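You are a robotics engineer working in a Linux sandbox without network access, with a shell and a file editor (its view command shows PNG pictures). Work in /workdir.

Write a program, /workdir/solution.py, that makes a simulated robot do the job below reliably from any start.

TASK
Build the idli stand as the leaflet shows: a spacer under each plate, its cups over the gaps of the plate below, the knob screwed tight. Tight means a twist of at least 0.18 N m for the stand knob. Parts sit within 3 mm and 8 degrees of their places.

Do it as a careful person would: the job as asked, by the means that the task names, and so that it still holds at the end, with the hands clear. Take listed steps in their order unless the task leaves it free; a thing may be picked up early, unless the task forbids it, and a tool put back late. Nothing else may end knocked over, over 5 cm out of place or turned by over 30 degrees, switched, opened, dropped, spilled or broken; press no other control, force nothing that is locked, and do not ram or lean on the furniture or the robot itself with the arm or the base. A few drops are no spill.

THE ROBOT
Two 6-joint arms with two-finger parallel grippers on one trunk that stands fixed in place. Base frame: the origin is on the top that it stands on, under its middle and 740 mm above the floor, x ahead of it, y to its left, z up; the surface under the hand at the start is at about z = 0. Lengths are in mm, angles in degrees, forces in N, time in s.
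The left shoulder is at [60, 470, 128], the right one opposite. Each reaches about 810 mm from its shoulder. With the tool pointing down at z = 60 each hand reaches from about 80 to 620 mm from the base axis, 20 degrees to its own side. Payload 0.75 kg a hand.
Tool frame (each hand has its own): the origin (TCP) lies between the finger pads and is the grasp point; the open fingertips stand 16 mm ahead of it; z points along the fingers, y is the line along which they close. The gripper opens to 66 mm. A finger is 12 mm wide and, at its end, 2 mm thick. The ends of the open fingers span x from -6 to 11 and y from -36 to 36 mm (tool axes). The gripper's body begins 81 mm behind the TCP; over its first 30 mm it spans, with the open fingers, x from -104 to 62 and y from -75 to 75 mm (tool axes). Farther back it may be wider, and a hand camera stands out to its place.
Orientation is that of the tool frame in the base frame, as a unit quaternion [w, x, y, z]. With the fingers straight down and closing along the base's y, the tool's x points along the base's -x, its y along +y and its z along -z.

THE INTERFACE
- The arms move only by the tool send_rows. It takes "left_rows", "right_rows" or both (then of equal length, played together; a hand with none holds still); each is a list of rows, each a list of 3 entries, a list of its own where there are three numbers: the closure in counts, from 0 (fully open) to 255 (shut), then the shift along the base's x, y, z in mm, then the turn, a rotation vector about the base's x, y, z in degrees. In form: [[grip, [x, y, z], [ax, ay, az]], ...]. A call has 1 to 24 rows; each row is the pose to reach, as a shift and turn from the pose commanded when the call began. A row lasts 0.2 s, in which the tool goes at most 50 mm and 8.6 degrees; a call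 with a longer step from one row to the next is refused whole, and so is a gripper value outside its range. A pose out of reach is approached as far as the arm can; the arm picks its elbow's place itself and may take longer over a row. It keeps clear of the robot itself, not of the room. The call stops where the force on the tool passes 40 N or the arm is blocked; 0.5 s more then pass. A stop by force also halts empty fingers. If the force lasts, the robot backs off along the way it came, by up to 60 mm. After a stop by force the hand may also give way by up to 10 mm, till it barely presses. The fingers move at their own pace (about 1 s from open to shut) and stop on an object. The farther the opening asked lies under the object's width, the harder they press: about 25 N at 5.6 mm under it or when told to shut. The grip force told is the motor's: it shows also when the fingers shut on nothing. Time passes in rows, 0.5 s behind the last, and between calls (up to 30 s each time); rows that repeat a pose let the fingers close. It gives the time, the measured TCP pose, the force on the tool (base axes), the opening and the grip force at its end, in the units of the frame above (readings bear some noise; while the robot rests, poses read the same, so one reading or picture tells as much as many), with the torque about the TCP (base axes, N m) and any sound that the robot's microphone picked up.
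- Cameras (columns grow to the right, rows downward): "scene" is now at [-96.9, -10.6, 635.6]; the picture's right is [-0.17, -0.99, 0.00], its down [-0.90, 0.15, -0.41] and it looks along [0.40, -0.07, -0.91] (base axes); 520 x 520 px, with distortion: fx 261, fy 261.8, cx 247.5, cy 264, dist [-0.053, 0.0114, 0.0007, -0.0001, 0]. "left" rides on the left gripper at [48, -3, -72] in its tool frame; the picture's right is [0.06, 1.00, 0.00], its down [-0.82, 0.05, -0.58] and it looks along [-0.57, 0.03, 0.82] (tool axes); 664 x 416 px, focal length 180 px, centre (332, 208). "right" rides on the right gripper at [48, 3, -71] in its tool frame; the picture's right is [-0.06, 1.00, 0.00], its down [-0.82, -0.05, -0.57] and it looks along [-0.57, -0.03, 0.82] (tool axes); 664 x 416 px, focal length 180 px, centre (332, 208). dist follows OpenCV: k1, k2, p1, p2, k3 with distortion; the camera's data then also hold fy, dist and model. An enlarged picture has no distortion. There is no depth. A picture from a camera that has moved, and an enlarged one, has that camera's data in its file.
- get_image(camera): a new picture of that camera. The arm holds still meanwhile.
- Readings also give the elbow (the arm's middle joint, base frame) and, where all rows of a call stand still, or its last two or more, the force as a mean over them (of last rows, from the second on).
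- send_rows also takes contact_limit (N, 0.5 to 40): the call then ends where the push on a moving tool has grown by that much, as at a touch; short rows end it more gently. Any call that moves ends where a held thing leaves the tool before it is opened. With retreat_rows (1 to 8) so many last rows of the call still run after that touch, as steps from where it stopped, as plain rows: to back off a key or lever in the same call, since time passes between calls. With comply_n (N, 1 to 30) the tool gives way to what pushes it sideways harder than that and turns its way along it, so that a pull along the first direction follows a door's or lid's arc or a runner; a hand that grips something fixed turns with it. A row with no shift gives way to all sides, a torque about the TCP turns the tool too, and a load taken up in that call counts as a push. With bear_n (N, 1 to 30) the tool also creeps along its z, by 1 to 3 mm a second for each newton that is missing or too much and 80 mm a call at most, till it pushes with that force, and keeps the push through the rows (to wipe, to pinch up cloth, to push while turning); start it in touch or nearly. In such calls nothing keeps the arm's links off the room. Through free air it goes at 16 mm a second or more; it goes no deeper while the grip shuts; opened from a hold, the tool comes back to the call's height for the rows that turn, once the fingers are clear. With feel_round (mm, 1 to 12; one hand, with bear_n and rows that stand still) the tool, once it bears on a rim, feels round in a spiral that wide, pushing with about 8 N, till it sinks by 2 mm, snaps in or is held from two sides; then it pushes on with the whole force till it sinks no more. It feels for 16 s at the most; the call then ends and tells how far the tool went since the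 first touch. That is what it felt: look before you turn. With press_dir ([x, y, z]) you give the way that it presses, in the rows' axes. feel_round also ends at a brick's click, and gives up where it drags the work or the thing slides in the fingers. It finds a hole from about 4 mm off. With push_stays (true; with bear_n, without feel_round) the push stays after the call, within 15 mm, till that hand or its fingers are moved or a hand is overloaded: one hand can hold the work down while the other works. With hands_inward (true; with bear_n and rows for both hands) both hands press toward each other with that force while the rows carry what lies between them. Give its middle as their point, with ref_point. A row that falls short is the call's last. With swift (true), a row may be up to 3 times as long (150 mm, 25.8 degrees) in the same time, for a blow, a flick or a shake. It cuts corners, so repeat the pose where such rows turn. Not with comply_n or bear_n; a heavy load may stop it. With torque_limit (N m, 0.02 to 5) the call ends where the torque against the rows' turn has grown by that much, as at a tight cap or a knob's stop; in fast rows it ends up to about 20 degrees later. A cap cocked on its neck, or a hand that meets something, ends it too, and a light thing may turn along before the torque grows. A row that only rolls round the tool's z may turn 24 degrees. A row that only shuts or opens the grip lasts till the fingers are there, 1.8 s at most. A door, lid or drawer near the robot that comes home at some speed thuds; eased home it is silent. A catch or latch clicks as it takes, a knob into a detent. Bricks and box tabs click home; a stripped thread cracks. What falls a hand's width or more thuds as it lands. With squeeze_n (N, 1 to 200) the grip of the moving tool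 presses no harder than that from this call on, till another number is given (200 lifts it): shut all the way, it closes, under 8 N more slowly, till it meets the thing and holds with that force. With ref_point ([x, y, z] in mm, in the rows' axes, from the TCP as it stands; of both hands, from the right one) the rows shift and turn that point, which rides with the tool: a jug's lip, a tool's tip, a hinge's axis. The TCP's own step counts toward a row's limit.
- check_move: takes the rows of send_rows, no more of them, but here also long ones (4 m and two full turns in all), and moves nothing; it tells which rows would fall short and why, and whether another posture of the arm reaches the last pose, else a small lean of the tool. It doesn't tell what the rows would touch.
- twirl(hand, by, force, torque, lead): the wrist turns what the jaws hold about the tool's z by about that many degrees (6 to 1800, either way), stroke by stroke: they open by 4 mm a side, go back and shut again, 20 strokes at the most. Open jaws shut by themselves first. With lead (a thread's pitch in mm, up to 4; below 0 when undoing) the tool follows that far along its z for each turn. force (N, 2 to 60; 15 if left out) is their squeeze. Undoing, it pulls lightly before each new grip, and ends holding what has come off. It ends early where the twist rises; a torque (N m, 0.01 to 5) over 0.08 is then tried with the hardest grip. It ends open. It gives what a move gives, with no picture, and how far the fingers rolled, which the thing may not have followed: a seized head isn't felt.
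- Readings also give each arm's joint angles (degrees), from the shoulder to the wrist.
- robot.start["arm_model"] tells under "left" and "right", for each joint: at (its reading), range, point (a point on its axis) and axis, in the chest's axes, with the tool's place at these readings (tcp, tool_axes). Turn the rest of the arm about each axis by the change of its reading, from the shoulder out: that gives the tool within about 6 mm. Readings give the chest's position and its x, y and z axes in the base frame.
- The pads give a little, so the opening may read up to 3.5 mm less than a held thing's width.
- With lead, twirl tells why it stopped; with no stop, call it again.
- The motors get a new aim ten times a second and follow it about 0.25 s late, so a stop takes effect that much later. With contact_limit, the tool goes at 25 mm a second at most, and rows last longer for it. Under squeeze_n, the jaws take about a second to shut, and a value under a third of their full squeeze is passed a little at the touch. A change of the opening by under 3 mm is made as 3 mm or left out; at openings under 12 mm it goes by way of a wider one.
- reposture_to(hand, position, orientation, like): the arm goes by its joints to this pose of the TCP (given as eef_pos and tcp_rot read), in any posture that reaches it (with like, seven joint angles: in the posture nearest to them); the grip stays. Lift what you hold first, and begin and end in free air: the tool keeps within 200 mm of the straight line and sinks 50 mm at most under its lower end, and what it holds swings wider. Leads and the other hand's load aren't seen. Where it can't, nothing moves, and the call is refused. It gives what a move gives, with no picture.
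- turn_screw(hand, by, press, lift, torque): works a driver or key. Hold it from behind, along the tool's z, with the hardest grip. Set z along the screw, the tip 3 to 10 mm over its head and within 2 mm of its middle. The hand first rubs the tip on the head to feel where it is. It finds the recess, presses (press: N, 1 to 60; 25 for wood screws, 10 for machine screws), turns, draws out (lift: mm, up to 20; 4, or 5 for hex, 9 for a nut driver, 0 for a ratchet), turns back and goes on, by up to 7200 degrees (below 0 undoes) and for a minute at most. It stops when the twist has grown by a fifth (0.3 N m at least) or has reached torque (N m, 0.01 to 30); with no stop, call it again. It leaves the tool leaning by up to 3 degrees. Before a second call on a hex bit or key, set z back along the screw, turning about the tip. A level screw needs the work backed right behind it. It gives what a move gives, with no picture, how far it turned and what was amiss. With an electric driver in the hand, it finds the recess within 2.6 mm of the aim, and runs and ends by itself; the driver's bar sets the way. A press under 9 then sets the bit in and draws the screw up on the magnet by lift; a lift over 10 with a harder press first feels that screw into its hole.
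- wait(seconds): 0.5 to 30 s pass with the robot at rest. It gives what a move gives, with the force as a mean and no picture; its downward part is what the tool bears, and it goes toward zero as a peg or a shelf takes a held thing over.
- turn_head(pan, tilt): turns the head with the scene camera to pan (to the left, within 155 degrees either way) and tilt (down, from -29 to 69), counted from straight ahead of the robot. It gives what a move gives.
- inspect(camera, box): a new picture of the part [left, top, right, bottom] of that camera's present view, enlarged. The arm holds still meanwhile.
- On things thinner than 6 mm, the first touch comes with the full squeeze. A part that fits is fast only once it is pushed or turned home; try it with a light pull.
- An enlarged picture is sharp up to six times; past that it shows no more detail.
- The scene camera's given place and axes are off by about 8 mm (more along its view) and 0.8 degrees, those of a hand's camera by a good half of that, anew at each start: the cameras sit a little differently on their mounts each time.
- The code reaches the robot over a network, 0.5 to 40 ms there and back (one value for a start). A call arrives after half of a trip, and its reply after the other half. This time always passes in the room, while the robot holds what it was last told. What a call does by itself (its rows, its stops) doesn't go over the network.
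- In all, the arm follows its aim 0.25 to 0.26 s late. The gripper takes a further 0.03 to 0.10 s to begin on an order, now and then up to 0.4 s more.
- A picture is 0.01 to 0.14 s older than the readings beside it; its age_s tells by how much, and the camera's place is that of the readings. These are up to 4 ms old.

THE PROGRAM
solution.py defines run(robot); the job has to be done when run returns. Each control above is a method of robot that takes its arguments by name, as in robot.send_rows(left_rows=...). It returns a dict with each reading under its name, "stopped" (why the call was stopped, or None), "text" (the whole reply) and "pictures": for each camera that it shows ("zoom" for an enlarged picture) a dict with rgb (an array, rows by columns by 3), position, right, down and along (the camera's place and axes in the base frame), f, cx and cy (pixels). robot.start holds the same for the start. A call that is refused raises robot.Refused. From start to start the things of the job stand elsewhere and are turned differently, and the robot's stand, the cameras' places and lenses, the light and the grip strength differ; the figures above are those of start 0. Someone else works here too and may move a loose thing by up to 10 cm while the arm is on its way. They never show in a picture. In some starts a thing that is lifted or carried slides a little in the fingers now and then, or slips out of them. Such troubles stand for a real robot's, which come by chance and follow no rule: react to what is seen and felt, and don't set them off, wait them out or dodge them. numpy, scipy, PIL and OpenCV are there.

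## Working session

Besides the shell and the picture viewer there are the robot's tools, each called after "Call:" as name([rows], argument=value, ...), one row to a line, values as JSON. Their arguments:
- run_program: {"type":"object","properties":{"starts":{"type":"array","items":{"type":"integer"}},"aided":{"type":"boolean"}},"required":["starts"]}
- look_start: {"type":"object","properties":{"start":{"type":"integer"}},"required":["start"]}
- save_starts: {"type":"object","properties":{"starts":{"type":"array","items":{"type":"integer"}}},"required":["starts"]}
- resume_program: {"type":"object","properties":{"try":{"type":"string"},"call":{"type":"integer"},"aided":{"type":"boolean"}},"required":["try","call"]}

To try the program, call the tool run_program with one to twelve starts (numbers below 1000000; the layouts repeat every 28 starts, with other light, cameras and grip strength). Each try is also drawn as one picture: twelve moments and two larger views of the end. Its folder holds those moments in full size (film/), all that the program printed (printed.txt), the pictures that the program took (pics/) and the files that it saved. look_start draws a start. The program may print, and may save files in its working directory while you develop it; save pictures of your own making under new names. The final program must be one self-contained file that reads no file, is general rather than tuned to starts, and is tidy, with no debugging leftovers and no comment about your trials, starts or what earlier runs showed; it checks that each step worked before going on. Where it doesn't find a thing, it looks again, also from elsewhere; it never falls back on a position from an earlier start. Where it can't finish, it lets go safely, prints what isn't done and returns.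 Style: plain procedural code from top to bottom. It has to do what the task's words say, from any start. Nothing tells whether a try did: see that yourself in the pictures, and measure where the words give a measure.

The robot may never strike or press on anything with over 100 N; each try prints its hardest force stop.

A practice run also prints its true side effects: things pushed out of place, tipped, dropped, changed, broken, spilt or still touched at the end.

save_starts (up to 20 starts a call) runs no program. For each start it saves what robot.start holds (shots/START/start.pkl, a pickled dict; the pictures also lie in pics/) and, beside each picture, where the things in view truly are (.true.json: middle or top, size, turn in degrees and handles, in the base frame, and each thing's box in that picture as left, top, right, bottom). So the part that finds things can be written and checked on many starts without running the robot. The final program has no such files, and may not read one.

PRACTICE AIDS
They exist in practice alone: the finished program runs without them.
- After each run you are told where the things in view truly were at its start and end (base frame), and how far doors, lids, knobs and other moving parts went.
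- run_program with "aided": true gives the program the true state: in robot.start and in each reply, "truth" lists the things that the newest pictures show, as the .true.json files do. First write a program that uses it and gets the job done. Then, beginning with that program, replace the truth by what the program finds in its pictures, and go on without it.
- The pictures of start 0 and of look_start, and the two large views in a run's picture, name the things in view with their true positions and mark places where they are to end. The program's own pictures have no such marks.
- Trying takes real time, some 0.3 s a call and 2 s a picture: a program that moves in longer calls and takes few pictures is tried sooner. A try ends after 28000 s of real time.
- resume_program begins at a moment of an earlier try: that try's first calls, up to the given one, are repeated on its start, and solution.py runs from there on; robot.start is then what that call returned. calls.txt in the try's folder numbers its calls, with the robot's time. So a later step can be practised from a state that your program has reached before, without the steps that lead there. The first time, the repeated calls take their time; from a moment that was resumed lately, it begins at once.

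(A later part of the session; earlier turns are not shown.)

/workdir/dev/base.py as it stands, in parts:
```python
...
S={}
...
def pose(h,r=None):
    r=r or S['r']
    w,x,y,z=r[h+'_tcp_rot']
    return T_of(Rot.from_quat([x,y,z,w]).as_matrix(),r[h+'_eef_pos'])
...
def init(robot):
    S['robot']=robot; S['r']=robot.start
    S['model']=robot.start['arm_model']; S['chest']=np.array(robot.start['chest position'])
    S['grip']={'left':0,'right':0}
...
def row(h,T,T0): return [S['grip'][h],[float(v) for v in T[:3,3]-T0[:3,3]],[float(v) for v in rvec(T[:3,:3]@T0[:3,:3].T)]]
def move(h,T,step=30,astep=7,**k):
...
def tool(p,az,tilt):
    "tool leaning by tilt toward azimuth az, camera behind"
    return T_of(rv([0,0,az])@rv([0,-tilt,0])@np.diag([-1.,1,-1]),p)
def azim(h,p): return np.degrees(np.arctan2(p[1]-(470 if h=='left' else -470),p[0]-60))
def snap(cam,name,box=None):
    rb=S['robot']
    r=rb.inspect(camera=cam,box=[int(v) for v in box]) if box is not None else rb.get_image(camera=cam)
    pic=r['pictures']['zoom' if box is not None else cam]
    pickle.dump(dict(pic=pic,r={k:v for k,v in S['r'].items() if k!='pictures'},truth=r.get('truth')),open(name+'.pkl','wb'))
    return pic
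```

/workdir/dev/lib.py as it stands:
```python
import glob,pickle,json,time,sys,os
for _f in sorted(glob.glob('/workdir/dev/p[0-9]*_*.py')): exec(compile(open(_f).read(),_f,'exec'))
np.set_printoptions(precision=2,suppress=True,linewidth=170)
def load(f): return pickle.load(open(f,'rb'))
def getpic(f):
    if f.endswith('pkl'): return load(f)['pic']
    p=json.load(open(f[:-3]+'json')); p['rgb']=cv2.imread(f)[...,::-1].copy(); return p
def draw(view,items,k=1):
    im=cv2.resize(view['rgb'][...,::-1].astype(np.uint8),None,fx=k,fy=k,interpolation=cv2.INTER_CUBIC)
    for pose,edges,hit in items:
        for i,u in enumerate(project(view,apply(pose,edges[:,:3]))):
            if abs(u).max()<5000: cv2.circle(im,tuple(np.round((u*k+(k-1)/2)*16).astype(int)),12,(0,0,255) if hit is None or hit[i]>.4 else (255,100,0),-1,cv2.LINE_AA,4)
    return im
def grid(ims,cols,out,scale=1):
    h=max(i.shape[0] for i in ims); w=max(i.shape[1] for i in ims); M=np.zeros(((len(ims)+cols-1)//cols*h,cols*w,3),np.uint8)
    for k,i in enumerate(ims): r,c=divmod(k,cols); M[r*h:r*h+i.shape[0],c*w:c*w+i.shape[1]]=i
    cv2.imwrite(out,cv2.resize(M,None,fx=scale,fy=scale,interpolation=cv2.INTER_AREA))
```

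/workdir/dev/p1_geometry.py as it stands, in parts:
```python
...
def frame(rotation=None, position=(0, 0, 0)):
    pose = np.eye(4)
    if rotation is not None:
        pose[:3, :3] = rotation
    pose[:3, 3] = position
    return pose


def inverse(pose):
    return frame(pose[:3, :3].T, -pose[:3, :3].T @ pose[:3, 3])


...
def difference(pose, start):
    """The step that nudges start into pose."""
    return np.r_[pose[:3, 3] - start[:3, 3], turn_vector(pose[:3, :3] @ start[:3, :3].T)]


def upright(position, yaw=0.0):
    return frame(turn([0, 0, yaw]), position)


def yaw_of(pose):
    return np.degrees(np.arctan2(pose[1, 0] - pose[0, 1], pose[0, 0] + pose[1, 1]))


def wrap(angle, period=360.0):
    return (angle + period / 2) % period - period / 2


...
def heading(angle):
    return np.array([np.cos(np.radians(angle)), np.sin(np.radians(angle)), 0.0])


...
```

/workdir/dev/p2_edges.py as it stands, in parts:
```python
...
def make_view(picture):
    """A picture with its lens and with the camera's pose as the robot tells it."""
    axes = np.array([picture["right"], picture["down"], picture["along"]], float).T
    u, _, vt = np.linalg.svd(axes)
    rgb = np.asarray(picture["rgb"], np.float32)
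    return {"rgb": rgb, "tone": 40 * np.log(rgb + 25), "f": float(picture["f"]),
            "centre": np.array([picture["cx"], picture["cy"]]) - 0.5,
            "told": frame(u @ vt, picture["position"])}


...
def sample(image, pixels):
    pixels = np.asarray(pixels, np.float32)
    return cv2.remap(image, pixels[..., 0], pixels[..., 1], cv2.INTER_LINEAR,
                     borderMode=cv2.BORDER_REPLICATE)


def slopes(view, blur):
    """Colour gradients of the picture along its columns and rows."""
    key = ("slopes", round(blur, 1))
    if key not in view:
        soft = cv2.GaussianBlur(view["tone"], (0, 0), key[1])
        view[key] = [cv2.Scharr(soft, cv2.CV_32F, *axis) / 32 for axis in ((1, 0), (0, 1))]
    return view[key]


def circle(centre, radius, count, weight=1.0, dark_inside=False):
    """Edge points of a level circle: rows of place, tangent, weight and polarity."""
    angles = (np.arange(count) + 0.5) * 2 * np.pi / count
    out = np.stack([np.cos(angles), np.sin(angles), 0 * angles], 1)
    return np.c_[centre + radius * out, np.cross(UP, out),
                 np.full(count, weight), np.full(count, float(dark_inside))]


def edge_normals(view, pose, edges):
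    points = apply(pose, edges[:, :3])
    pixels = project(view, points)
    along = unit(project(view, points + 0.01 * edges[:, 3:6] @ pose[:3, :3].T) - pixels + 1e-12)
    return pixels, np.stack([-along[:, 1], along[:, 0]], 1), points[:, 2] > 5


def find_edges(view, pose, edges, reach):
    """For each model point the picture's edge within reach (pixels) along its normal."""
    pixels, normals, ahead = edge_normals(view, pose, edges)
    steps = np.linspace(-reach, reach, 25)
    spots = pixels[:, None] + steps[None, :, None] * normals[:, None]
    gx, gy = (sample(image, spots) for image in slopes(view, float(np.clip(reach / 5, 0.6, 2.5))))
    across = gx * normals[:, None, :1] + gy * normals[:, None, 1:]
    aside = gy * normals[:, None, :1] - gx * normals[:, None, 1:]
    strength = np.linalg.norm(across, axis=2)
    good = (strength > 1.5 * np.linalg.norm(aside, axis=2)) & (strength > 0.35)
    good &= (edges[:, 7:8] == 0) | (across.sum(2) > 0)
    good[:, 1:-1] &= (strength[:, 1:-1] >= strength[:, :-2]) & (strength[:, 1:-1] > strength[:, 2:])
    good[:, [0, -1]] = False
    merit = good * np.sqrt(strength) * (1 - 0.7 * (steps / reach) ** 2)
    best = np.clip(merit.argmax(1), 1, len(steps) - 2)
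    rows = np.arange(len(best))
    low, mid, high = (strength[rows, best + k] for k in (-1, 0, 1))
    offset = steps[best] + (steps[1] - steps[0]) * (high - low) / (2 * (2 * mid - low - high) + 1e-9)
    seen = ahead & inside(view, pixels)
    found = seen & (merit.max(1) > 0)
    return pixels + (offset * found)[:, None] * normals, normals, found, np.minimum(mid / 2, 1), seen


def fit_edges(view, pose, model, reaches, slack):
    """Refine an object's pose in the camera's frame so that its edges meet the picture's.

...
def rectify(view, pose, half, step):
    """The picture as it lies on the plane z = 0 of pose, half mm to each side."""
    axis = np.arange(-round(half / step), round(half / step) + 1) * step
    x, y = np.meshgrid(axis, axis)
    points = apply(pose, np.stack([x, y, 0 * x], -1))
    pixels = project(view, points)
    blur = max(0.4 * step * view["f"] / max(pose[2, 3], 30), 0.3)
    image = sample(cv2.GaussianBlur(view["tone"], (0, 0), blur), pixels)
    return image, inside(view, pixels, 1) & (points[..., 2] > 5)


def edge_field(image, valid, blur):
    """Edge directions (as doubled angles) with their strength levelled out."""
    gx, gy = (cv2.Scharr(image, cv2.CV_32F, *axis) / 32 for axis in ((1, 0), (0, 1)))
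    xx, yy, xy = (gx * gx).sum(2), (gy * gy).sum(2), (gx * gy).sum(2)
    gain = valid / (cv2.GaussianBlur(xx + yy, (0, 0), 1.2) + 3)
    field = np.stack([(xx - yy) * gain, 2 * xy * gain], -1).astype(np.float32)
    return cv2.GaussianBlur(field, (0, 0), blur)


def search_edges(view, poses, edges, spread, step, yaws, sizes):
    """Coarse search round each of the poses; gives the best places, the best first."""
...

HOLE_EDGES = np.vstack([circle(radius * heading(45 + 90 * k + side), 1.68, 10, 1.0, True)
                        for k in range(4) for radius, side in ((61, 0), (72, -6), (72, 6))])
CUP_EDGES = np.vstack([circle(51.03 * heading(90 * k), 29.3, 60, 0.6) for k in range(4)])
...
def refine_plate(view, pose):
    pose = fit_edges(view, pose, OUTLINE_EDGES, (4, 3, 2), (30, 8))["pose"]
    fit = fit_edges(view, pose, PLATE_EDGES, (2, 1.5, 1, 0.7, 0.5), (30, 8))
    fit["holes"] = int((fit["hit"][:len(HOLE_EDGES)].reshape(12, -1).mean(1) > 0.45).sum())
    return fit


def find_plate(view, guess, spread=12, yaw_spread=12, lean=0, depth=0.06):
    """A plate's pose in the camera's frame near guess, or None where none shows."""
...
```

```bash
cd /workdir; cat > dev/cal.py <<'E'
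exec(open('/workdir/dev/lib.py').read())
def read_pose(r,h):
    w,x,y,z=r[h+'_tcp_rot']; return frame(Rotation.from_quat([x,y,z,w]).as_matrix(),r[h+'_eef_pos'])
ims=[];ALL={}
for run in sys.argv[1:]:
    info=load(run+'/info.pkl'); things=info['truth']
    plates=[t for t in things if 'plate' in t['name']]; base=[t for t in things if 'base' in t['name']]
    W=lambda t: upright(t['centre'][:2]+[29.7 if 'base' in t['name'] else 12.5],t['yaw'])
    for i,t in enumerate(plates+base):
        v=make_view(getpic(f'{run}/scene_p{i}.pkl')); t0=time.time()
        fit=find_plate(v,inverse(v['told'])@W(t),25,45)
        P=v['told']@fit['pose']; print(run,i,P[:3,3],t['centre'],np.degrees(P[:2,2]),round(wrap(yaw_of(P)-t['yaw'],90),1),fit['holes'],round(fit['score'],2),np.sqrt(np.diag(fit['covariance'])),round(time.time()-t0,2))
    for h,sg in (('left',1),('right',-1)):
        n=0; D=[]
        for t in [t for t in plates if t['centre'][1]*sg>0]+base:
            for k in range(18 if 'base' in t['name'] else 13):
                d=load(f'{run}/{h}_{n:02d}.pkl'); v=make_view(d['pic']); t0=time.time()
                fit=find_plate(v,inverse(v['told'])@W(t),25,16,5,.12)
                if fit is None: print(h,n,'NONE'); ims.append(draw(v,[(inverse(v['told'])@W(t),PLATE_EDGES,None)]))
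                else:
                    C=W(t)@inverse(fit['pose']); e=difference(C,v['told'])
                    if run==sys.argv[1]: print(h,n,np.array(d['r'][h+'_joint angles'])[[0,1,3,4,5,6]],e,fit['holes'],round(fit['score'],2),round(time.time()-t0,1))
                    D.append((np.array(d['r'][h+'_joint angles']),read_pose(d['r'],h),v['told'],C,fit['score'],t['centre'][0],k))
                    if fit['score']<.45: ims.append(draw(v,[(fit['pose'],PLATE_EDGES,fit['hit'])]))
                n+=1
        ALL[run,h]=(D,info['model'][h])
pickle.dump(ALL,open('dev/cal.pkl','wb'))
print(len(ims))
if ims: grid(ims[:12],3,'pics/a.png',.9)
E
python3 dev/cal.py runs/006_start{0,2,8}
```

```text
Traceback (most recent call last):
  File "/workdir/dev/cal.py", line 12, in <module>
    P=v['told']@fit['pose']; print(run,i,P[:3,3],t['centre'],np.degrees(P[:2,2]),round(wrap(yaw_of(P)-t['yaw'],90),1),fit['holes'],round(fit['score'],2),np.sqrt(np.diag(fit['covariance'])),round(time.time()-t0,2))
                ~~~^^^^^^^^
TypeError: 'NoneType' object is not subscriptable
```

```bash
cd /workdir; cat > /tmp/t.py <<'E'
exec(open('/workdir/dev/lib.py').read())
run='runs/006_start0'
t=[t for t in load(run+'/info.pkl')['truth'] if 'plate' in t['name']][0]; print(t)
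v=make_view(getpic(f'{run}/scene_p0.pkl')); G=inverse(v['told'])@upright(t['centre'][:2]+[12.5],t['yaw'])
pl=search_edges(v,[G],PLATE_EDGES,25,2.0,np.arange(-44,45,4),[.97,1,1.03])
f=refine_plate(v,pl[0]); print(f['score'],f['holes'])
grid([draw(v,[(G,PLATE_EDGES,None)]),draw(v,[(pl[0],PLATE_EDGES,None)]),draw(v,[(f['pose'],PLATE_EDGES,f['hit'])])],3,'pics/a.png')
E
python3 /tmp/t.py
```

```text
{'name': 'idli plate', 'centre': [115.0, 168.0, 13.0], 'size': [172.0, 172.0, 26.0], 'yaw': 97.0, 'tilt': 0, 'foot_top_z': [0.0, 26.0]}
0.5797480322268326 3
```

View /workdir/pics/a.png

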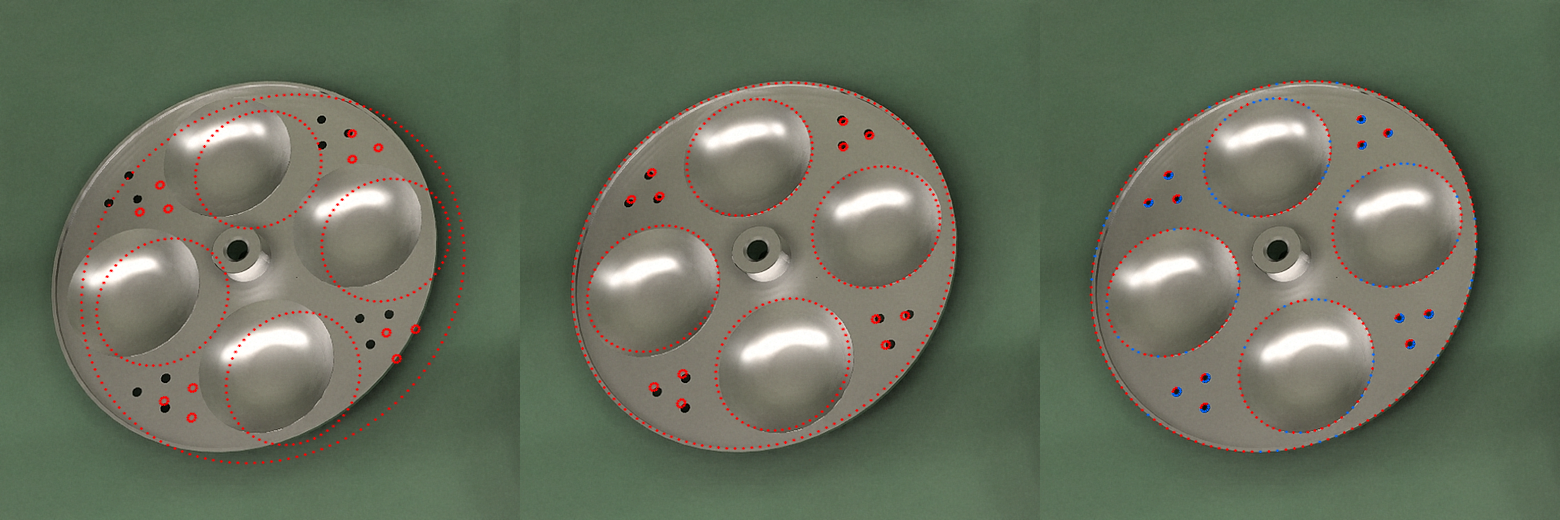

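```bash
cd /workdir; python3 - <<'E'
s=open('dev/p2_edges.py').read()
s=s.replace('''soft = cv2.GaussianBlur(view["tone"], (0, 0), key[1])
        view[key] = [cv2.Scharr(soft, cv2.CV_32F, *axis) / 32 for axis in ((1, 0), (0, 1))]''','''soft = cv2.GaussianBlur(view["rgb"], (0, 0), key[1])
        view[key] = [cv2.Scharr(soft, cv2.CV_32F, *axis) / 100 for axis in ((1, 0), (0, 1))]''')
s=s.replace('''"tone": 40 * np.log(rgb + 25), ''','')
s=s.replace('''image = sample(cv2.GaussianBlur(view["tone"], (0, 0), blur), pixels)''','''image = sample(cv2.GaussianBlur(view["rgb"], (0, 0), blur), pixels)''')
s=s.replace('''    gx, gy = (cv2.Scharr(image, cv2.CV_32F, *axis) / 32 for''','''    tone = 40 * np.log(image + 25)
    gx, gy = (cv2.Scharr(tone, cv2.CV_32F, *axis) / 32 for''')
open('dev/p2_edges.py','w').write(s)
E
python3 /tmp/t.py; python3 dev/cal.py runs/006_start{0,2,8}
```

```text
{'name': 'idli plate', 'centre': [115.0, 168.0, 13.0], 'size': [172.0, 172.0, 26.0], 'yaw': 97.0, 'tilt': 0, 'foot_top_z': [0.0, 26.0]}
0.5729148394616356 3Traceback (most recent call last):
  File "/workdir/dev/cal.py", line 12, in <module>
    P=v['told']@fit['pose']; print(run,i,P[:3,3],t['centre'],np.degrees(P[:2,2]),round(wrap(yaw_of(P)-t['yaw'],90),1),fit['holes'],round(fit['score'],2),np.sqrt(np.diag(fit['covariance'])),round(time.time()-t0,2))
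                ~~~^^^^^^^^
TypeError: 'NoneType' object is not subscriptable
```

```bash
cd /workdir; cat >> /tmp/t.py <<'E'
px,n,_=edge_normals(v,f['pose'],PLATE_EDGES)
tg,n,found,clear,seen=find_edges(v,f['pose'],PLATE_EDGES,2.5)
print((((tg-px)*n).sum(1))[:120].reshape(12,10)[:5], found[:120].reshape(12,10)[:5]*1)
print(((tg-px)*n).sum(1)[120:180])
im=draw(v,[(f['pose'],PLATE_EDGES,f['hit'])],6); cv2.imwrite('pics/a.png',im[1800:2600,700:1700])
E
python3 /tmp/t.py
```

```text
{'name': 'idli plate', 'centre': [115.0, 168.0, 13.0], 'size': [172.0, 172.0, 26.0], 'yaw': 97.0, 'tilt': 0, 'foot_top_z': [0.0, 26.0]}
0.5729148394616356 3
[[ 0.46  1.05  1.21  1.5   1.39  0.88  0.61 -0.07  0.07  0.03]
 [ 0.67  1.19  1.26  1.4   1.08  1.01  0.43  0.33 -0.03  0.25]
 [ 0.75  1.19  1.26  1.3   1.11  1.21  0.41  0.33 -0.05  0.35]
 [ 0.56  0.89  1.05  1.72  1.43  0.95  0.31  0.01 -0.04  0.05]
 [ 0.41  1.05  1.12  1.34  1.59  1.06  0.75 -0.15  0.12  0.42]] [[1 1 1 1 1 1 1 1 1 1]
 [1 1 1 1 1 1 1 1 1 1]
 [1 1 1 1 1 1 1 1 1 1]
 [1 1 1 1 1 1 1 1 1 1]
 [1 1 1 1 1 1 1 1 1 1]]
[ 0.41  0.03  0.11 -0.    0.44  0.23 -0.08  0.   -0.66  0.47  0.19  1.02  0.19 -0.23  0.12 -0.49  0.   -0.38 -0.34 -0.21  0.33 -0.17 -0.05  0.06 -0.04 -0.39  1.62 -0.34
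 -0.61 -0.25 -0.19  0.01  0.02  0.17 -0.05  0.16 -0.01 -0.12  0.12  0.07 -0.26 -0.01 -0.02  0.37  0.03 -0.   -0.32 -0.13 -0.05 -0.08 -0.03  0.12  0.13 -0.12  0.05  0.2
  0.25 -0.06  0.   -1.43]
```

View /workdir/pics/a.png

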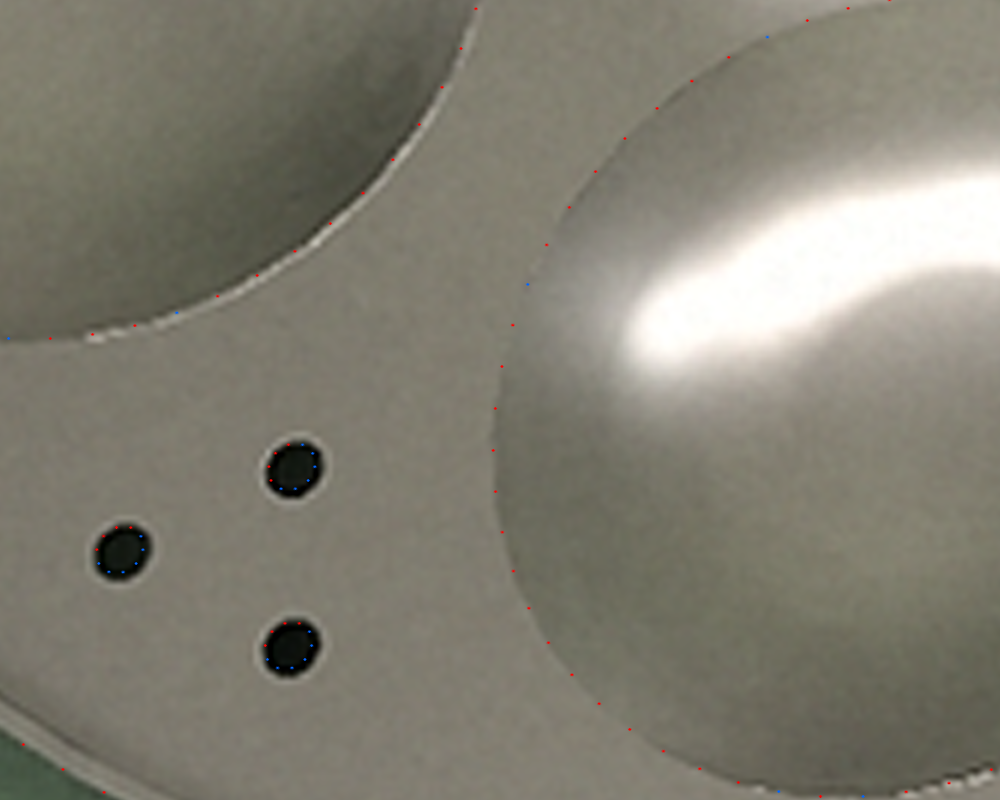

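```bash
cd /workdir; python3 - <<'E'
s=open('dev/p2_edges.py').read()
s=s.replace('''def circle(centre, radius, count, weight=1.0, dark_inside=False):
    """Edge points of a level circle: rows of place, tangent, weight and polarity."""''','''def circle(centre, radius, count, weight=1.0, hole=0):
    """Edge points of a level circle: rows of place, tangent, weight and hole number.

    A hole is dark inside, and as glare changes its apparent size only its middle counts.
    """''')
s=s.replace("np.full(count, float(dark_inside))","np.full(count, hole)")
s=s.replace('''    found = seen & (merit.max(1) > 0)
''','''    found = seen & (merit.max(1) > 0)
    hole = edges[:, 7].astype(int)
    count = np.bincount(hole, found)
    offset -= (hole > 0) * (np.bincount(hole, offset * found) / np.maximum(count, 1))[hole]
    found &= (hole == 0) | (count >= 0.8 * np.bincount(hole))[hole]
''')
s=s.replace('''HOLE_EDGES = np.vstack([circle(radius * heading(45 + 90 * k + side), 1.68, 10, 1.0, True)
                        for k in range(4) for radius, side in ((61, 0), (72, -6), (72, 6))])''','''HOLES = [radius * heading(45 + 90 * k + side)
         for k in range(4) for radius, side in ((61, 0), (72, -6), (72, 6))]
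HOLE_EDGES = np.vstack([circle(place, 1.8, 10, 1.5, k + 1) for k, place in enumerate(HOLES)])''')
s=s.replace("(2, 1.5, 1, 0.7, 0.5)","(2, 1.5, 1, 0.8, 0.8)")
open('dev/p2_edges.py','w').write(s)
E
python3 dev/cal.py runs/006_start{0,2,8}
```

```text
runs/006_start0 0 [120.74 178.97  18.39] [115.0, 168.0, 13.0] [-0.67  0.24] 1.3 12 0.8 [0.14 0.07 0.4  0.13 0.13 0.05] 0.25
runs/006_start0 1 [ 245.42 -301.54   22.34] [232.0, -314.0, 13.0] [-0.7   0.31] 0.6 12 0.71 [0.17 0.08 0.52 0.1  0.1  0.04] 0.24
runs/006_start0 2 [ 523.41 -237.57   26.18] [511.0, -255.0, 13.0] [-0.59  0.34] 0.8 12 0.61 [0.12 0.3  0.72 0.08 0.09 0.04] 0.23
runs/006_start0 3 [211.88 -57.22  38.22] [202.0, -70.0, 79.0] [-0.73  0.37] 1.1 12 0.77 [0.04 0.05 0.49 0.13 0.13 0.04] 0.22
left 0 [ 76.7 -22.  107.3  -0.1  80.4   2.2] [ 3.88 -8.74  0.1  -0.1  -5.35 -4.19] 11 0.64 0.9
left 1 [ 76.9 -21.9 107.3   0.1  79.9   1.9] [ 2.33 -9.68  0.7   0.09 -5.63 -4.1 ] 11 0.64 1.0
left 2 [ 76.1 -22.3 108.   -1.7  82.    3.4] [ 2.58 -8.97  0.2   0.07 -5.43 -4.22] 12 0.71 0.9
left 3 [ 76.6 -21.4 115.2  -1.8  74.3   4.1] [ 1.44 -7.86 -0.19 -0.14 -5.69 -4.84] 12 0.71 1.0
left 4 [ 76.6 -21.4 115.2  -1.8  74.3   4.1] [ 1.95 -8.85  0.06  0.06 -5.57 -4.91] 12 0.71 1.0
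left 5 [ 74.1 -19.8 139.6  11.8  39.6 -27.2] [ 2.36 -7.02  0.52 -0.11 -5.67 -6.45] 11 0.59 1.0
left 6 [ 73.9 -19.2 140.2  11.9  39.1 -28.1] [ 2.68 -6.81  0.36 -0.3  -5.49 -6.65] 11 0.61 0.9
left 7 [ 73.1 -20.1 141.1  13.1  38.9 -28.7] [ 3.38 -6.47 -0.02 -0.32 -5.35 -6.46] 12 0.63 1.0
left 8 [ 76.6 -16.9 137.2   5.4  43.  -12.2] [ 2.38 -6.72 -0.01 -0.4  -5.22 -6.75] 12 0.64 1.0
left 9 [ 76.6 -16.9 137.1   5.3  43.  -12.2] [ 2.4  -6.7  -0.03 -0.41 -5.2  -6.77] 12 0.62 1.0
left 10 [ 76.6 -16.9 137.1   5.3  43.  -12.2] [ 2.35 -6.79 -0.15 -0.42 -5.23 -6.79] 12 0.66 1.0
left 11 [ 76.6 -16.9 137.1   5.3  43.  -12.3] [ 2.17 -6.97  0.01 -0.34 -5.26 -6.74] 12 0.64 1.0
left 12 [ 76.2 -16.5 136.4   5.5  43.3 -12.4] [ 2.55 -6.89 -0.21 -0.41 -5.14 -6.73] 12 0.64 1.0
left 13 [76.7 31.9 43.1 -3.9 87.9 10.1] [-6.54 -9.57  0.46 -0.66 -6.03 -3.06] 8 0.46 1.0
left 14 [76.7 31.8 43.5 -5.  88.7 11.4] [ -8.21 -10.52  -3.99   0.48  -6.1   -2.97] 8 0.5 1.0
left 15 [76.7 31.8 43.5 -5.  88.7 11.4] [ -7.8  -10.7   -3.94   0.51  -6.04  -3.  ] 8 0.5 1.0
left 16 [ 70.9  31.3  43.4  11.   92.  -33.3] [-2.09 -9.04 -3.35 -0.21 -5.25 -2.58] 12 0.66 1.0
left 17 [76.6 21.2 67.9 -4.1 66.1  6.6] [ -3.47 -10.08  -2.2    0.67  -5.82  -4.33] 6 0.43 1.1
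left 18 [75.9 18.7 68.8 -0.8 66.1  1.9] [ -5.03 -10.05  -2.46   0.53  -6.4   -3.89] 7 0.43 1.1
left 19 [75.8 18.9 68.5 -0.2 66.4  1.1] [-4.48 -9.05 -3.11  0.31 -6.32 -3.97] 7 0.45 1.1
left 20 [75.2 17.5 69.9 -0.2 65.9  1.7] [-2.72 -7.73 -2.96  0.03 -6.05 -4.02] 7 0.45 1.1
left 21 [ 70.8  21.3  61.9  11.3  74.8 -27.2] [-3.25 -7.16 -4.74 -0.29 -6.3  -3.29] 6 0.43 1.1
left 22 [ 72.2  44.9  17.4   6.6 108.5 -29.3] [-6.43 -9.8  -4.56  0.15 -4.82 -1.68] 12 0.71 1.0
left 23 [76.6 27.5 53.3 -3.4 81.1  1.4] [ -4.26 -10.88  -1.86   0.61  -5.64  -3.6 ] 7 0.48 1.1
left 24 [76.6 27.5 53.3 -3.4 81.   1.4] [ -4.18 -11.23  -1.9    0.68  -5.63  -3.57] 7 0.48 1.1
left 25 [76.4 25.9 54.3 -3.  80.   1.6] [ -5.13 -10.77  -1.71   0.48  -5.91  -3.49] 7 0.46 1.1
left 26 [76.5 25.8 54.5 -3.5 80.1  2.7] [-3.47 -9.95 -2.52  0.43 -5.63 -3.57] 7 0.5 1.0
left 27 [ 76.6  39.3  28.5  -2.7 102.3   9.9] [-6.14 -8.1  -5.31 -0.27 -5.09 -2.47] 9 0.61 0.9
left 28 [ 69.   20.8  68.   16.4  67.8 -33. ] [-1.89 -9.65 -3.15  0.55 -6.2  -3.65] 6 0.43 1.0
left 29 [ 68.5  20.7  68.3  16.8  67.8 -33.2] [-1.8  -7.75 -4.28  0.12 -6.19 -3.59] 6 0.43 1.0
left 30 [ 69.   19.3  69.   16.4  67.7 -33.9] [-1.87 -8.39 -3.79  0.24 -6.2  -3.51] 6 0.42 1.0
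right 0 [ 26.6 -33.4 145.3  16.3  55.6 -53. ] [14.02 -0.84  2.85 -0.49 -1.55  7.49] 12 0.64 0.9
right 1 [ 26.2 -34.  145.2  16.2  56.  -53.4] [13.54 -1.46  1.97 -0.39 -1.6   7.41] 12 0.64 1.0
right 2 [ 26.7 -33.3 146.4  16.1  56.  -53. ] [13.41 -0.97  1.65 -0.29 -1.41  7.53] 12 0.67 0.9
right 3 [ 57.  -37.5 148.2 -17.7  52.4  43.5] [  8.09 -11.18   2.19  -3.29   0.32   7.03] 12 0.65 0.9
right 4 [ 43.4 -14.7 134.3  -0.8  63.2 -20.7] [13.35 -3.38  0.94  0.25  1.6   7.67] 10 0.59 0.9
right 5 [ 44.3 -25.3 138.3  -2.5  59.5  15.8] [ 9.23 -9.21  1.94 -1.    0.74  7.71] 12 0.69 0.9
right 6 [ 45.1 -25.6 138.3  -2.7  59.   16.8] [ 8.28 -8.82  1.45 -1.18  0.3   7.53] 12 0.69 0.9
right 7 [ 44.5 -25.1 139.2  -2.8  59.4  15.6] [ 8.6  -8.96  1.76 -1.11  0.6   7.7 ] 12 0.67 0.9
right 8 [ 48.6 -26.4 139.6  -6.8  57.9  37.7] [  5.71 -10.91   1.37  -1.73   0.6    7.59] 12 0.66 0.9
right 9 [ 39.3 -26.8 140.3   3.5  58.7 -20.3] [12.52 -4.3   1.73 -0.51  0.07  7.72] 11 0.64 0.9
right 10 [ 36.3 -26.6 140.3   6.2  57.6 -34.6] [13.41 -1.75  1.83 -0.63 -0.12  7.69] 12 0.67 0.9
right 11 [ 35.7 -26.5 140.2   6.4  57.7 -35. ] [13.41 -2.38  1.49 -0.38 -0.21  7.76] 12 0.66 0.9
right 12 [ 36.  -25.8 141.    7.   57.7 -35.9] [13.15 -2.31  1.21 -0.07 -0.23  7.67] 12 0.64 0.9
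right 13 [ 24.6  29.2  73.4   1.8  75.4 -35.3] [11.92 -5.4   1.41  0.43  0.45  7.65] 12 0.68 0.9
right 14 [ 24.   29.2  73.6   2.   74.8 -35.4] [12.37 -5.2   1.47  0.32  0.56  7.66] 12 0.69 0.9
right 15 [ 24.6  30.7  73.7   1.4  75.8 -36. ] [12.35 -5.42  0.83  0.62  0.9   7.67] 10 0.62 0.9
right 16 [ 30.9  18.8  92.8 -15.7  53.2  39.9] [  3.32 -12.93   2.44  -2.58   1.77   6.77] 11 0.59 0.9
right 17 [ 24.4  21.8  84.6   3.4  64.2 -13.4] [10.21 -9.5   1.54 -0.5   0.12  7.46] 12 0.68 0.9
right 18 [ 21.5  20.   88.8   8.8  58.4 -31.4] [11.71 -6.89  2.03 -0.87 -0.53  7.33] 12 0.67 0.9
right 19 [ 21.5  19.8  89.1   9.   58.4 -32.5] [11.94 -6.9   1.71 -0.73 -0.61  7.32] 12 0.67 0.9
right 20 [ 21.   18.5  89.8   9.5  58.5 -31.8] [11.71 -6.99  1.89 -0.81 -0.66  7.32] 12 0.68 0.9
right 21 [25.8 32.7 68.6 -0.8 80.5 20.3] [  5.29 -12.57   2.13   0.73   1.35   7.72] 12 0.69 0.9
right 22 [26.1 27.1 77.  -1.4 71.1 14.9] [  6.75 -12.44   2.32   0.01   1.21   7.46] 11 0.63 0.9
right 23 [ 19.   10.1 106.2  21.3  39.3 -40.1] [11.33 -8.26  2.07 -2.15 -1.95  6.48] 10 0.57 0.9
right 24 [ 19.   10.  107.   21.7  39.5 -40.6] [10.98 -7.79  1.75 -1.99 -2.05  6.5 ] 12 0.66 0.9
right 25 [ 18.4   9.  106.2  22.1  39.  -41. ] [11.29 -8.07  2.09 -2.25 -2.11  6.42] 10 0.58 0.9
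right 26 [ 76.5   2.   89.7 -11.3  74.9  37. ] [11.91 -7.85  1.17 -2.98 -0.    7.2 ] 9 0.59 0.9
right 27 [ 76.5   1.9  89.8 -11.8  74.9  37.6] [ 10.29 -10.02   0.3   -2.62  -0.41   7.16] 10 0.61 0.9
right 28 [ 76.4   1.2  90.4 -11.5  74.8  37.5] [11.15 -8.9   0.76 -2.79 -0.21  7.26] 10 0.62 0.9
right 29 [75.3 -5.5 98.5 -8.7 64.5 21.6] [12.71 -6.79  0.81 -2.62 -1.53  6.81] 9 0.55 0.9
right 30 [75.6 -2.5 91.3 -9.4 75.  30.4] [10.38 -8.9  -0.24 -2.37 -0.88  7.18] 11 0.66 0.9
right 31 [73.3  0.2 88.3 -4.2 77.1 17.8] [12.26 -7.26 -0.04 -1.66 -0.65  7.38] 12 0.7 0.9
right 32 [73.3  0.5 87.9 -3.8 77.4 17.8] [10.02 -7.27 -0.34 -1.6  -1.1   7.34] 12 0.69 0.9
right 33 [73.   1.5 87.3 -4.4 77.6 17.1] [13.36 -6.87  0.29 -1.71 -0.32  7.5 ] 12 0.72 0.8
right 34 [ 67.4   4.1  85.8   6.3  80.6 -26.9] [14.75  0.81 -0.34 -0.06 -0.2   7.46] 12 0.67 0.8
right 35 [ 67.1  -9.  104.6   7.2  56.2 -15.4] [14.37 -2.    1.07 -1.26 -2.56  6.64] 6 0.43 1.0
right 36 [73.4 -2.2 95.1 -6.4 69.5 17.6] [11.11 -5.12  0.43 -2.43 -1.13  7.16] 11 0.65 0.9
right 37 [73.3 -0.9 94.8 -6.7 69.7 18.5] [13.48 -7.65 -0.07 -1.95 -0.63  7.21] 11 0.65 0.9
right 38 [73.7 -1.8 93.7 -6.2 70.3 17.6] [11.82 -6.38  1.48 -2.14 -1.08  7.1 ] 11 0.65 0.9
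right 39 [73.6 -5.2 99.4 -6.3 63.6 15.2] [12.87 -6.75  0.29 -2.19 -1.58  6.92] 10 0.61 0.9
right 40 [71.7  0.  91.1 -2.3 74.   9.8] [13.23 -5.81  0.08 -1.43 -0.71  7.4 ] 12 0.7 0.9
right 41 [70.4  7.8 76.1  0.  90.3  0.6] [14.37 -2.48 -0.03 -1.    0.53  7.71] 12 0.72 0.9
right 42 [70.6  8.2 75.6  0.3 90.7  0.8] [16.15 -1.15  0.98 -1.21  0.89  7.8 ] 12 0.72 0.8
right 43 [69.9  9.4 74.9  0.  90.8 -0.1] [13.05 -3.7   0.27 -0.78  0.37  7.78] 12 0.73 0.9
runs/006_start2 0 [289.05 235.32  15.32] [289.0, 244.0, 13.0] [-0.08 -0.44] -0.6 12 0.75 [0.2  0.08 0.5  0.1  0.1  0.05] 0.21
runs/006_start2 1 [ 162.51 -267.38   11.06] [168.0, -260.0, 13.0] [-0.09 -0.43] -0.1 12 0.74 [0.16 0.12 0.45 0.12 0.11 0.06] 0.21
runs/006_start2 2 [ 436.77 -369.09   10.41] [442.0, -359.0, 13.0] [-0.11 -0.44] -1.0 12 0.67 [0.24 0.06 0.63 0.08 0.08 0.05] 0.21
runs/006_start2 3 [308.49 -49.53  30.93] [311.0, -41.0, 79.0] [-0.12 -0.37] -0.8 12 0.72 [0.04 0.06 0.54 0.12 0.11 0.05] 0.21
runs/006_start8 0 [ 67.8  227.46  24.74] [71.0, 222.0, 13.0] [-0.19 -0.28] 0.4 12 0.82 [0.15 0.09 0.38 0.12 0.12 0.06] 0.23
runs/006_start8 1 [ 123.24 -261.78   23.39] [127.0, -267.0, 13.0] [-0.21 -0.19] 0.1 12 0.78 [0.17 0.06 0.43 0.11 0.11 0.05] 0.24
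runs/006_start8 2 [ 376.82 -217.45   24.38] [380.0, -223.0, 13.0] [-0.17 -0.21] -0.2 12 0.68 [0.15 0.13 0.55 0.09 0.1  0.04] 0.23
runs/006_start8 3 [181.65   5.63  42.48] [185.0, 0.0, 79.0] [-0.18 -0.23] -0.0 12 0.82 [0.04 0.04 0.44 0.13 0.13 0.05] 0.24
14
```

```bash
cd /workdir; cat > dev/cal2.py <<'E'
exec(open('/workdir/dev/lib.py').read())
ALL=load('dev/cal.pkl')
for (run,h),(D,m) in ALL.items():
    print(run,h,np.array([d[0][0] for d in D]))
for d in ALL['runs/006_start8','left'][0][:13]: print(d[0],d[1][:3,3])
E
python3 dev/cal2.py; grep -n -v "get_image\|inspect" runs/006_start0/calls.txt | head -40
```

```text
runs/006_start0 left [76.7 76.9 76.1 76.6 76.6 74.1 73.9 73.1 76.6 76.6 76.6 76.6 76.2 76.7 76.7 76.7 70.9 76.6 75.9 75.8 75.2 70.8 72.2 76.6 76.6 76.4 76.5 76.6 69.  68.5 69. ]
runs/006_start0 right [26.6 26.2 26.7 57.  43.4 44.3 45.1 44.5 48.6 39.3 36.3 35.7 36.  24.6 24.  24.6 30.9 24.4 21.5 21.5 21.  25.8 26.1 19.  19.  18.4 76.5 76.5 76.4 75.3 75.6 73.3 73.3
 73.  67.4 67.1 73.4 73.3 73.7 73.6 71.7 70.4 70.6 69.9]
runs/006_start2 left [50.5 51.3 50.5 45.3 45.1 39.3 39.3 38.4 45.9 51.3 45.9 46.1 45.3 67.4 67.5 68.2 59.2 65.2 64.4 64.4 63.7 59.5 60.5 70.1 70.7 70.2 68.5 64.9 57.5 57.  57.6]
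runs/006_start2 right [48.9 47.9 49.2 76.  64.2 64.9 65.5 65.1 68.7 59.3 57.3 56.6 57.3 14.8 14.5 14.9 23.1 14.9 11.3 11.2 10.6 16.2 17.   7.7  7.4  6.6 64.8 65.7 64.9 63.7 63.8 62.5 62.3
 61.7 57.5 57.  61.8 61.8 62.3 62.2 61.  59.7 59.6 58.9]
runs/006_start8 left [76.6 76.6 76.7 76.7 76.7 76.8 76.8 76.9 76.9 76.9 76.9 76.9 76.4 76.5 76.4 76.5 70.3 76.5 76.1 76.5 76.6 69.5 71.8 76.3 76.3 76.5 76.5 76.5 68.2 67.5 68.2]
runs/006_start8 right [55.1 55.3 55.2 75.7 73.1 74.5 74.9 74.3 76.6 68.5 64.8 64.6 65.  36.5 36.1 36.5 45.  36.1 32.9 32.9 32.3 37.8 38.5 28.9 29.1 28.5 76.5 76.5 76.6 76.6 76.6 76.6 76.6
 76.7 72.7 72.2 76.5 76.5 76.6 76.6 76.6 75.3 75.1 74.6]
[ 76.6 -35.1   0.  115.1   1.6  85.9   0.2] [105.8 254.4 266. ]
[ 76.6 -35.1   0.  115.1   1.6  85.9   0.2] [105.7 254.4 265.9]
[ 76.7 -35.1   0.  116.   -0.2  87.3   2.9] [110.  262.6 259.4]
[ 76.7 -35.1   0.  116.   -0.2  87.3   2.9] [109.9 262.5 259.6]
[ 76.7 -35.1   0.  116.   -0.2  87.3   2.9] [109.9 262.4 259.7]
[ 76.8 -35.1   0.  116.   -0.2  86.8   2.7] [109.5 260.6 260.2]
[ 76.8 -35.1   0.  116.   -0.2  86.8   2.6] [109.5 260.6 260.2]
[ 76.9 -35.3   0.  116.4   0.2  86.3   3. ] [107.8 260.7 258.6]
[ 76.9 -35.3   0.  116.4   0.2  86.2   2.9] [107.8 260.3 258.8]
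[ 76.9 -35.3   0.  116.4   0.2  86.2   2.9] [107.8 260.2 258.8]
[ 76.9 -35.3   0.  116.4   0.2  86.2   2.9] [107.8 260.2 258.8]
[ 76.9 -35.3   0.  116.4   0.2  86.2   2.9] [108.  259.8 259. ]
[ 76.4 -34.7   0.  115.6   0.4  86.2   2.7] [110.2 256.6 261.3]
1:1 1.2 s send_rows
2:2 2.9 s send_rows
16:16 6.3 s send_rows
17:17 7.0 s send_rows
19:19 7.8 s send_rows
21:21 9.6 s send_rows
23:23 10.6 s send_rows
25:25 11.3 s send_rows
27:27 12.9 s send_rows
29:29 14.7 s send_rows
31:31 16.4 s send_rows
33:33 17.6 s send_rows
35:35 18.4 s send_rows
37:37 19.1 s send_rows
39:39 19.9 s send_rows
41:41 21.7 s send_rows
43:43 22.4 s send_rows
44:44 25.4 s send_rows
45:45 26.4 s send_rows
47:47 28.2 s send_rows
49:49 28.9 s send_rows
51:51 30.7 s send_rows
53:53 32.5 s send_rows
55:55 33.2 s send_rows
57:57 35.0 s send_rows
59:59 36.8 s send_rows
61:61 38.1 s send_rows
63:63 39.5 s send_rows
65:65 41.3 s send_rows
67:67 42.1 s send_rows
69:69 43.8 s send_rows
71:71 44.6 s send_rows
73:73 45.6 s send_rows
75:75 47.3 s send_rows
77:77 49.1 s send_rows
79:79 51.0 s send_rows
81:81 52.5 s send_rows
82:82 56.7 s send_rows
84:84 58.4 s send_rows
85:85 60.2 s send_rows
```

View /workdir/runs/006_start0/film.png

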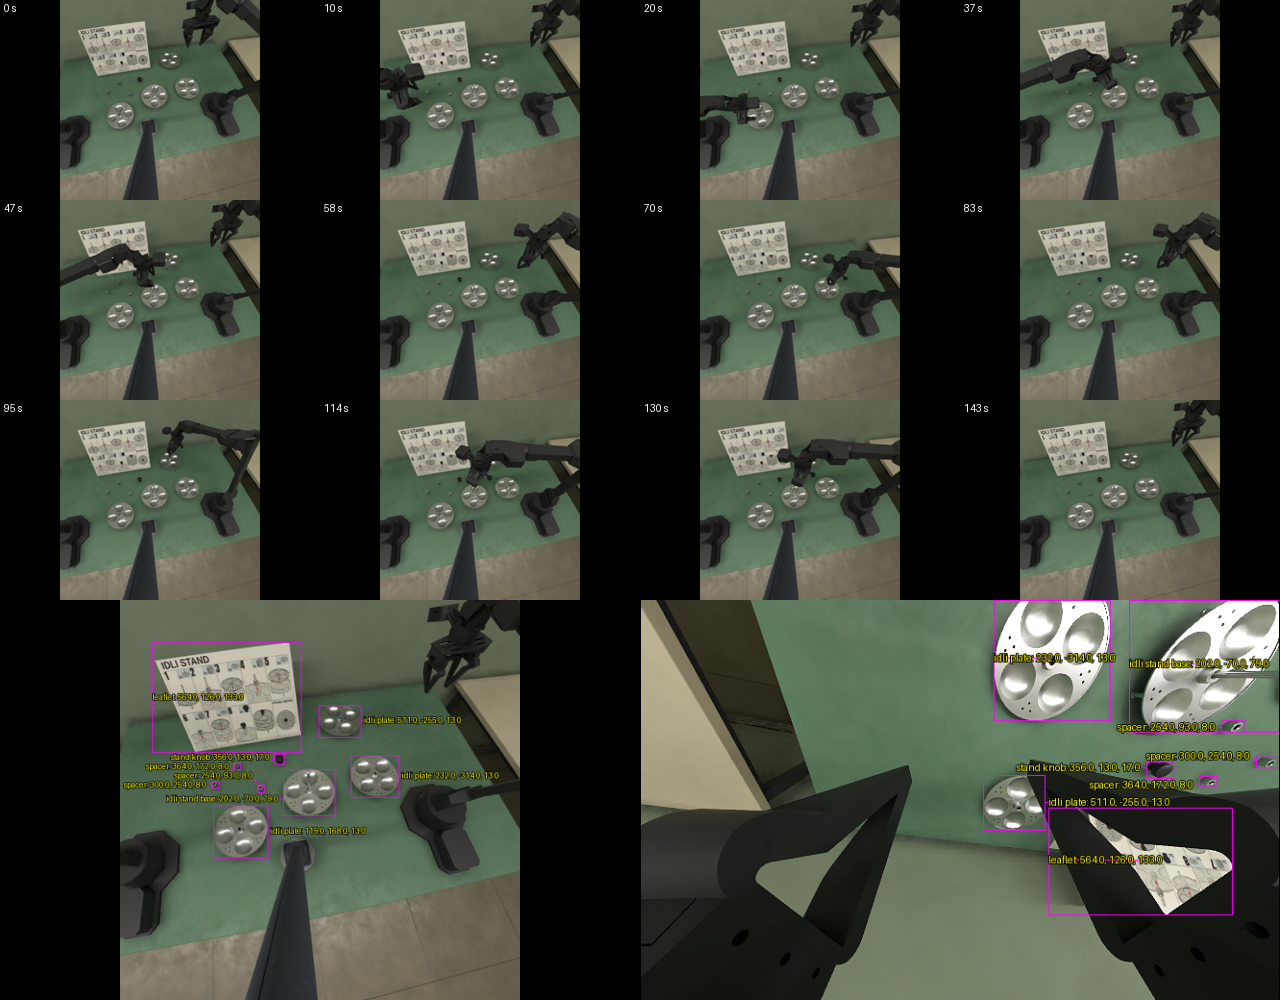

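```bash
cd /workdir; cat dev/base.py > solution.py; cat >> solution.py <<'E'
def run(robot):
    init(robot)
    for h,sg in (('left',1),):
        p=[330,sg*440,280]; move(h,tool(p,azim(h,p),0))
        def chk(T):
            r=robot.check_move(**{h+'_rows':[row(h,T,pose(h))]}); print(np.round(T[:3,3]),np.round(T[:3,2],2),r['text'])
        for P in ([71,222,30],[71,222,100],[71,222,260],[115,168,30],[166,-59,180],[185,0,180],[100,270,30],[-50,250,30],[200,-70,180]):
            for az,t in ((azim(h,P),0),(0,0),(azim(h,P),20),(azim(h,P)-40,25)):
                chk(tool(P,az,t))
        P=[140,222,100]; move(h,tool(P,azim(h,P),0)); print(S['r']['text'])
        P=[71,222,100]; move(h,tool(P,azim(h,P),0)); print(S['r']['text'])
        T=tool(P,azim(h,P),0); x,y,z,w=Rot.from_matrix(T[:3,:3]).as_quat()
        try:
            r=robot.reposture_to(hand=h,position=P,orientation=[w,x,y,z]); print(r['text'])
        except robot.Refused as e: print(e)
        snap('scene','s')
E
```

```text
(no output)
```

Call:
run_program(starts=[8], aided=true)

```text
start 8: the program ran to its end; ended at 9 s after 41 calls; force stops 0; side effects: none; picture: runs/007_start8/film.png
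truly, at the start (base frame, mm): idli stand base middle [185.0, 0.0, 79.0], turned -90.0 degrees; spacer middle [260.0, 269.0, 8.0], turned -107.0 degrees; idli plate middle [71.0, 222.0, 13.0], turned -170.0 degrees; spacer middle [355.0, 190.0, 8.0], turned -132.0 degrees; idli plate middle [127.0, -267.0, 13.0], turned -17.0 degrees; spacer middle [306.0, -43.0, 8.0], turned -176.0 degrees; idli plate middle [380.0, -223.0, 13.0], turned 46.0 degrees; stand knob middle [294.0, 207.0, 17.0], turned -177.0 degrees; leaflet middle [519.0, 194.0, 133.0], turned -90.0 degrees
truly, at the end (base frame, mm): idli stand base middle [185.0, 0.0, 79.0], turned -90.0 degrees; spacer middle [260.0, 269.0, 8.0], turned -107.0 degrees; idli plate middle [71.0, 222.0, 13.0], turned -170.0 degrees; spacer middle [355.0, 190.0, 8.0], turned -132.0 degrees; idli plate middle [127.0, -267.0, 13.0], turned -17.0 degrees; spacer middle [306.0, -43.0, 8.0], turned -176.0 degrees; idli plate middle [380.0, -223.0, 13.0], turned 46.0 degrees; stand knob middle [294.0, 207.0, 17.0], turned -177.0 degrees; leaflet middle [519.0, 194.0, 133.0], turned -90.0 degrees
ear posture reaches the last pose from here; it does with the tool turned by [-12.0, 28.0, 0.0] degrees about the base axes)
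[200. -70. 180.] [ 0.  0. -1.] left hand would fall short: row 1 (row 1: the arm is stretched; short by 5.0 mm and 1.0 degrees; no clear posture reaches the last pose from here; it does with the tool turned by [-15.0, -4.0, 0.0] degrees about the base axes)
[200. -70. 180.] [ 0.  0. -1.] left hand would fall short: row 1 (row 1: the arm is stretched; short by 7.0 mm and 0.0 degrees; no clear posture reaches the last pose from here; it does with the tool turned by [-15.0, 0.0, 0.0] degrees about the base axes)
[200. -70. 180.] [ 0.09 -0.33 -0.94] every row is in reach
[200. -70. 180.] [-0.18 -0.38 -0.91] every row is in reach
time: 7.6
left_eef_pos: [140.6, 227.1, 106.7]
left_tcp_rot: [0.003, 0.589, 0.808, -0.004]
left_force: [0.2, 0.4, 0.5]
left_moment: [0.04, -0.01, 0.03]
left_gripper_width: 66.1
left_gripper_force: 0.0
left_joint angles: [71.5, -14.6, 0.0, 129.7, 0.3, 64.4, -0.8]
left_elbow: [54.1, 487.0, 433.1]
right_eef_pos: [314.2, -275.8, 266.1]
right_tcp_rot: [-0.007, -0.002, 1.0, -0.007]
right_force: [0.5, 0.0, -0.5]
right_moment: [-0.02, -0.02, 0.0]
right_gripper_width: 66.1
right_gripper_force: 0.1
right_joint angles: [37.4, -6.4, 0.0, 90.1, -0.1, 97.5, 37.1]
right_elbow: [80.1, -454.0, 433.2]
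left joints allow a turn about the tool's z of: [170.0, -170.0]
chest position: [0.1, 0.1, 127.9]
chest axes: [[1.0, 0.0, 0.0], [0.0, 1.0, 0.0], [0.0, 0.0, 1.0]]
head pan, tilt: [-2.2, 64.8]
time: 8.5
left_eef_pos: [118.2, 224.4, 102.4]
left_tcp_rot: [0.004, 0.625, 0.78, -0.003]
left_force: [0.6, -1.1, 0.4]
left_moment: [0.05, 0.05, -0.02]
left_gripper_width: 66.1
left_gripper_force: 0.0
left_joint angles: [76.6, -14.8, 0.0, 130.7, 0.1, 63.6, -0.8]
left_elbow: [55.8, 488.0, 433.1]
left hand out of reach, approached as far as the arm can: row 2 (row 2: the arm would meet the robot's body; short by 23.0 mm and 5.0 degrees)
right_eef_pos: [314.2, -275.8, 266.1]
right_tcp_rot: [-0.007, -0.002, 1.0, -0.007]
right_force: [0.1, -0.3, 0.3]
right_moment: [0.01, 0.02, -0.01]
right_gripper_width: 66.1
right_gripper_force: 0.0
right_joint angles: [37.4, -6.4, 0.0, 90.1, -0.1, 97.5, 37.1]
right_elbow: [80.1, -454.0, 433.2]
left joints allow a turn about the tool's z of: [170.0, -170.0]
chest position: [0.1, 0.1, 127.9]
chest axes: [[1.0, 0.0, 0.0], [0.0, 1.0, 0.0], [0.0, 0.0, 1.0]]
head pan, tilt: [-2.2, 64.8]
it found no way there; nothing moved
```

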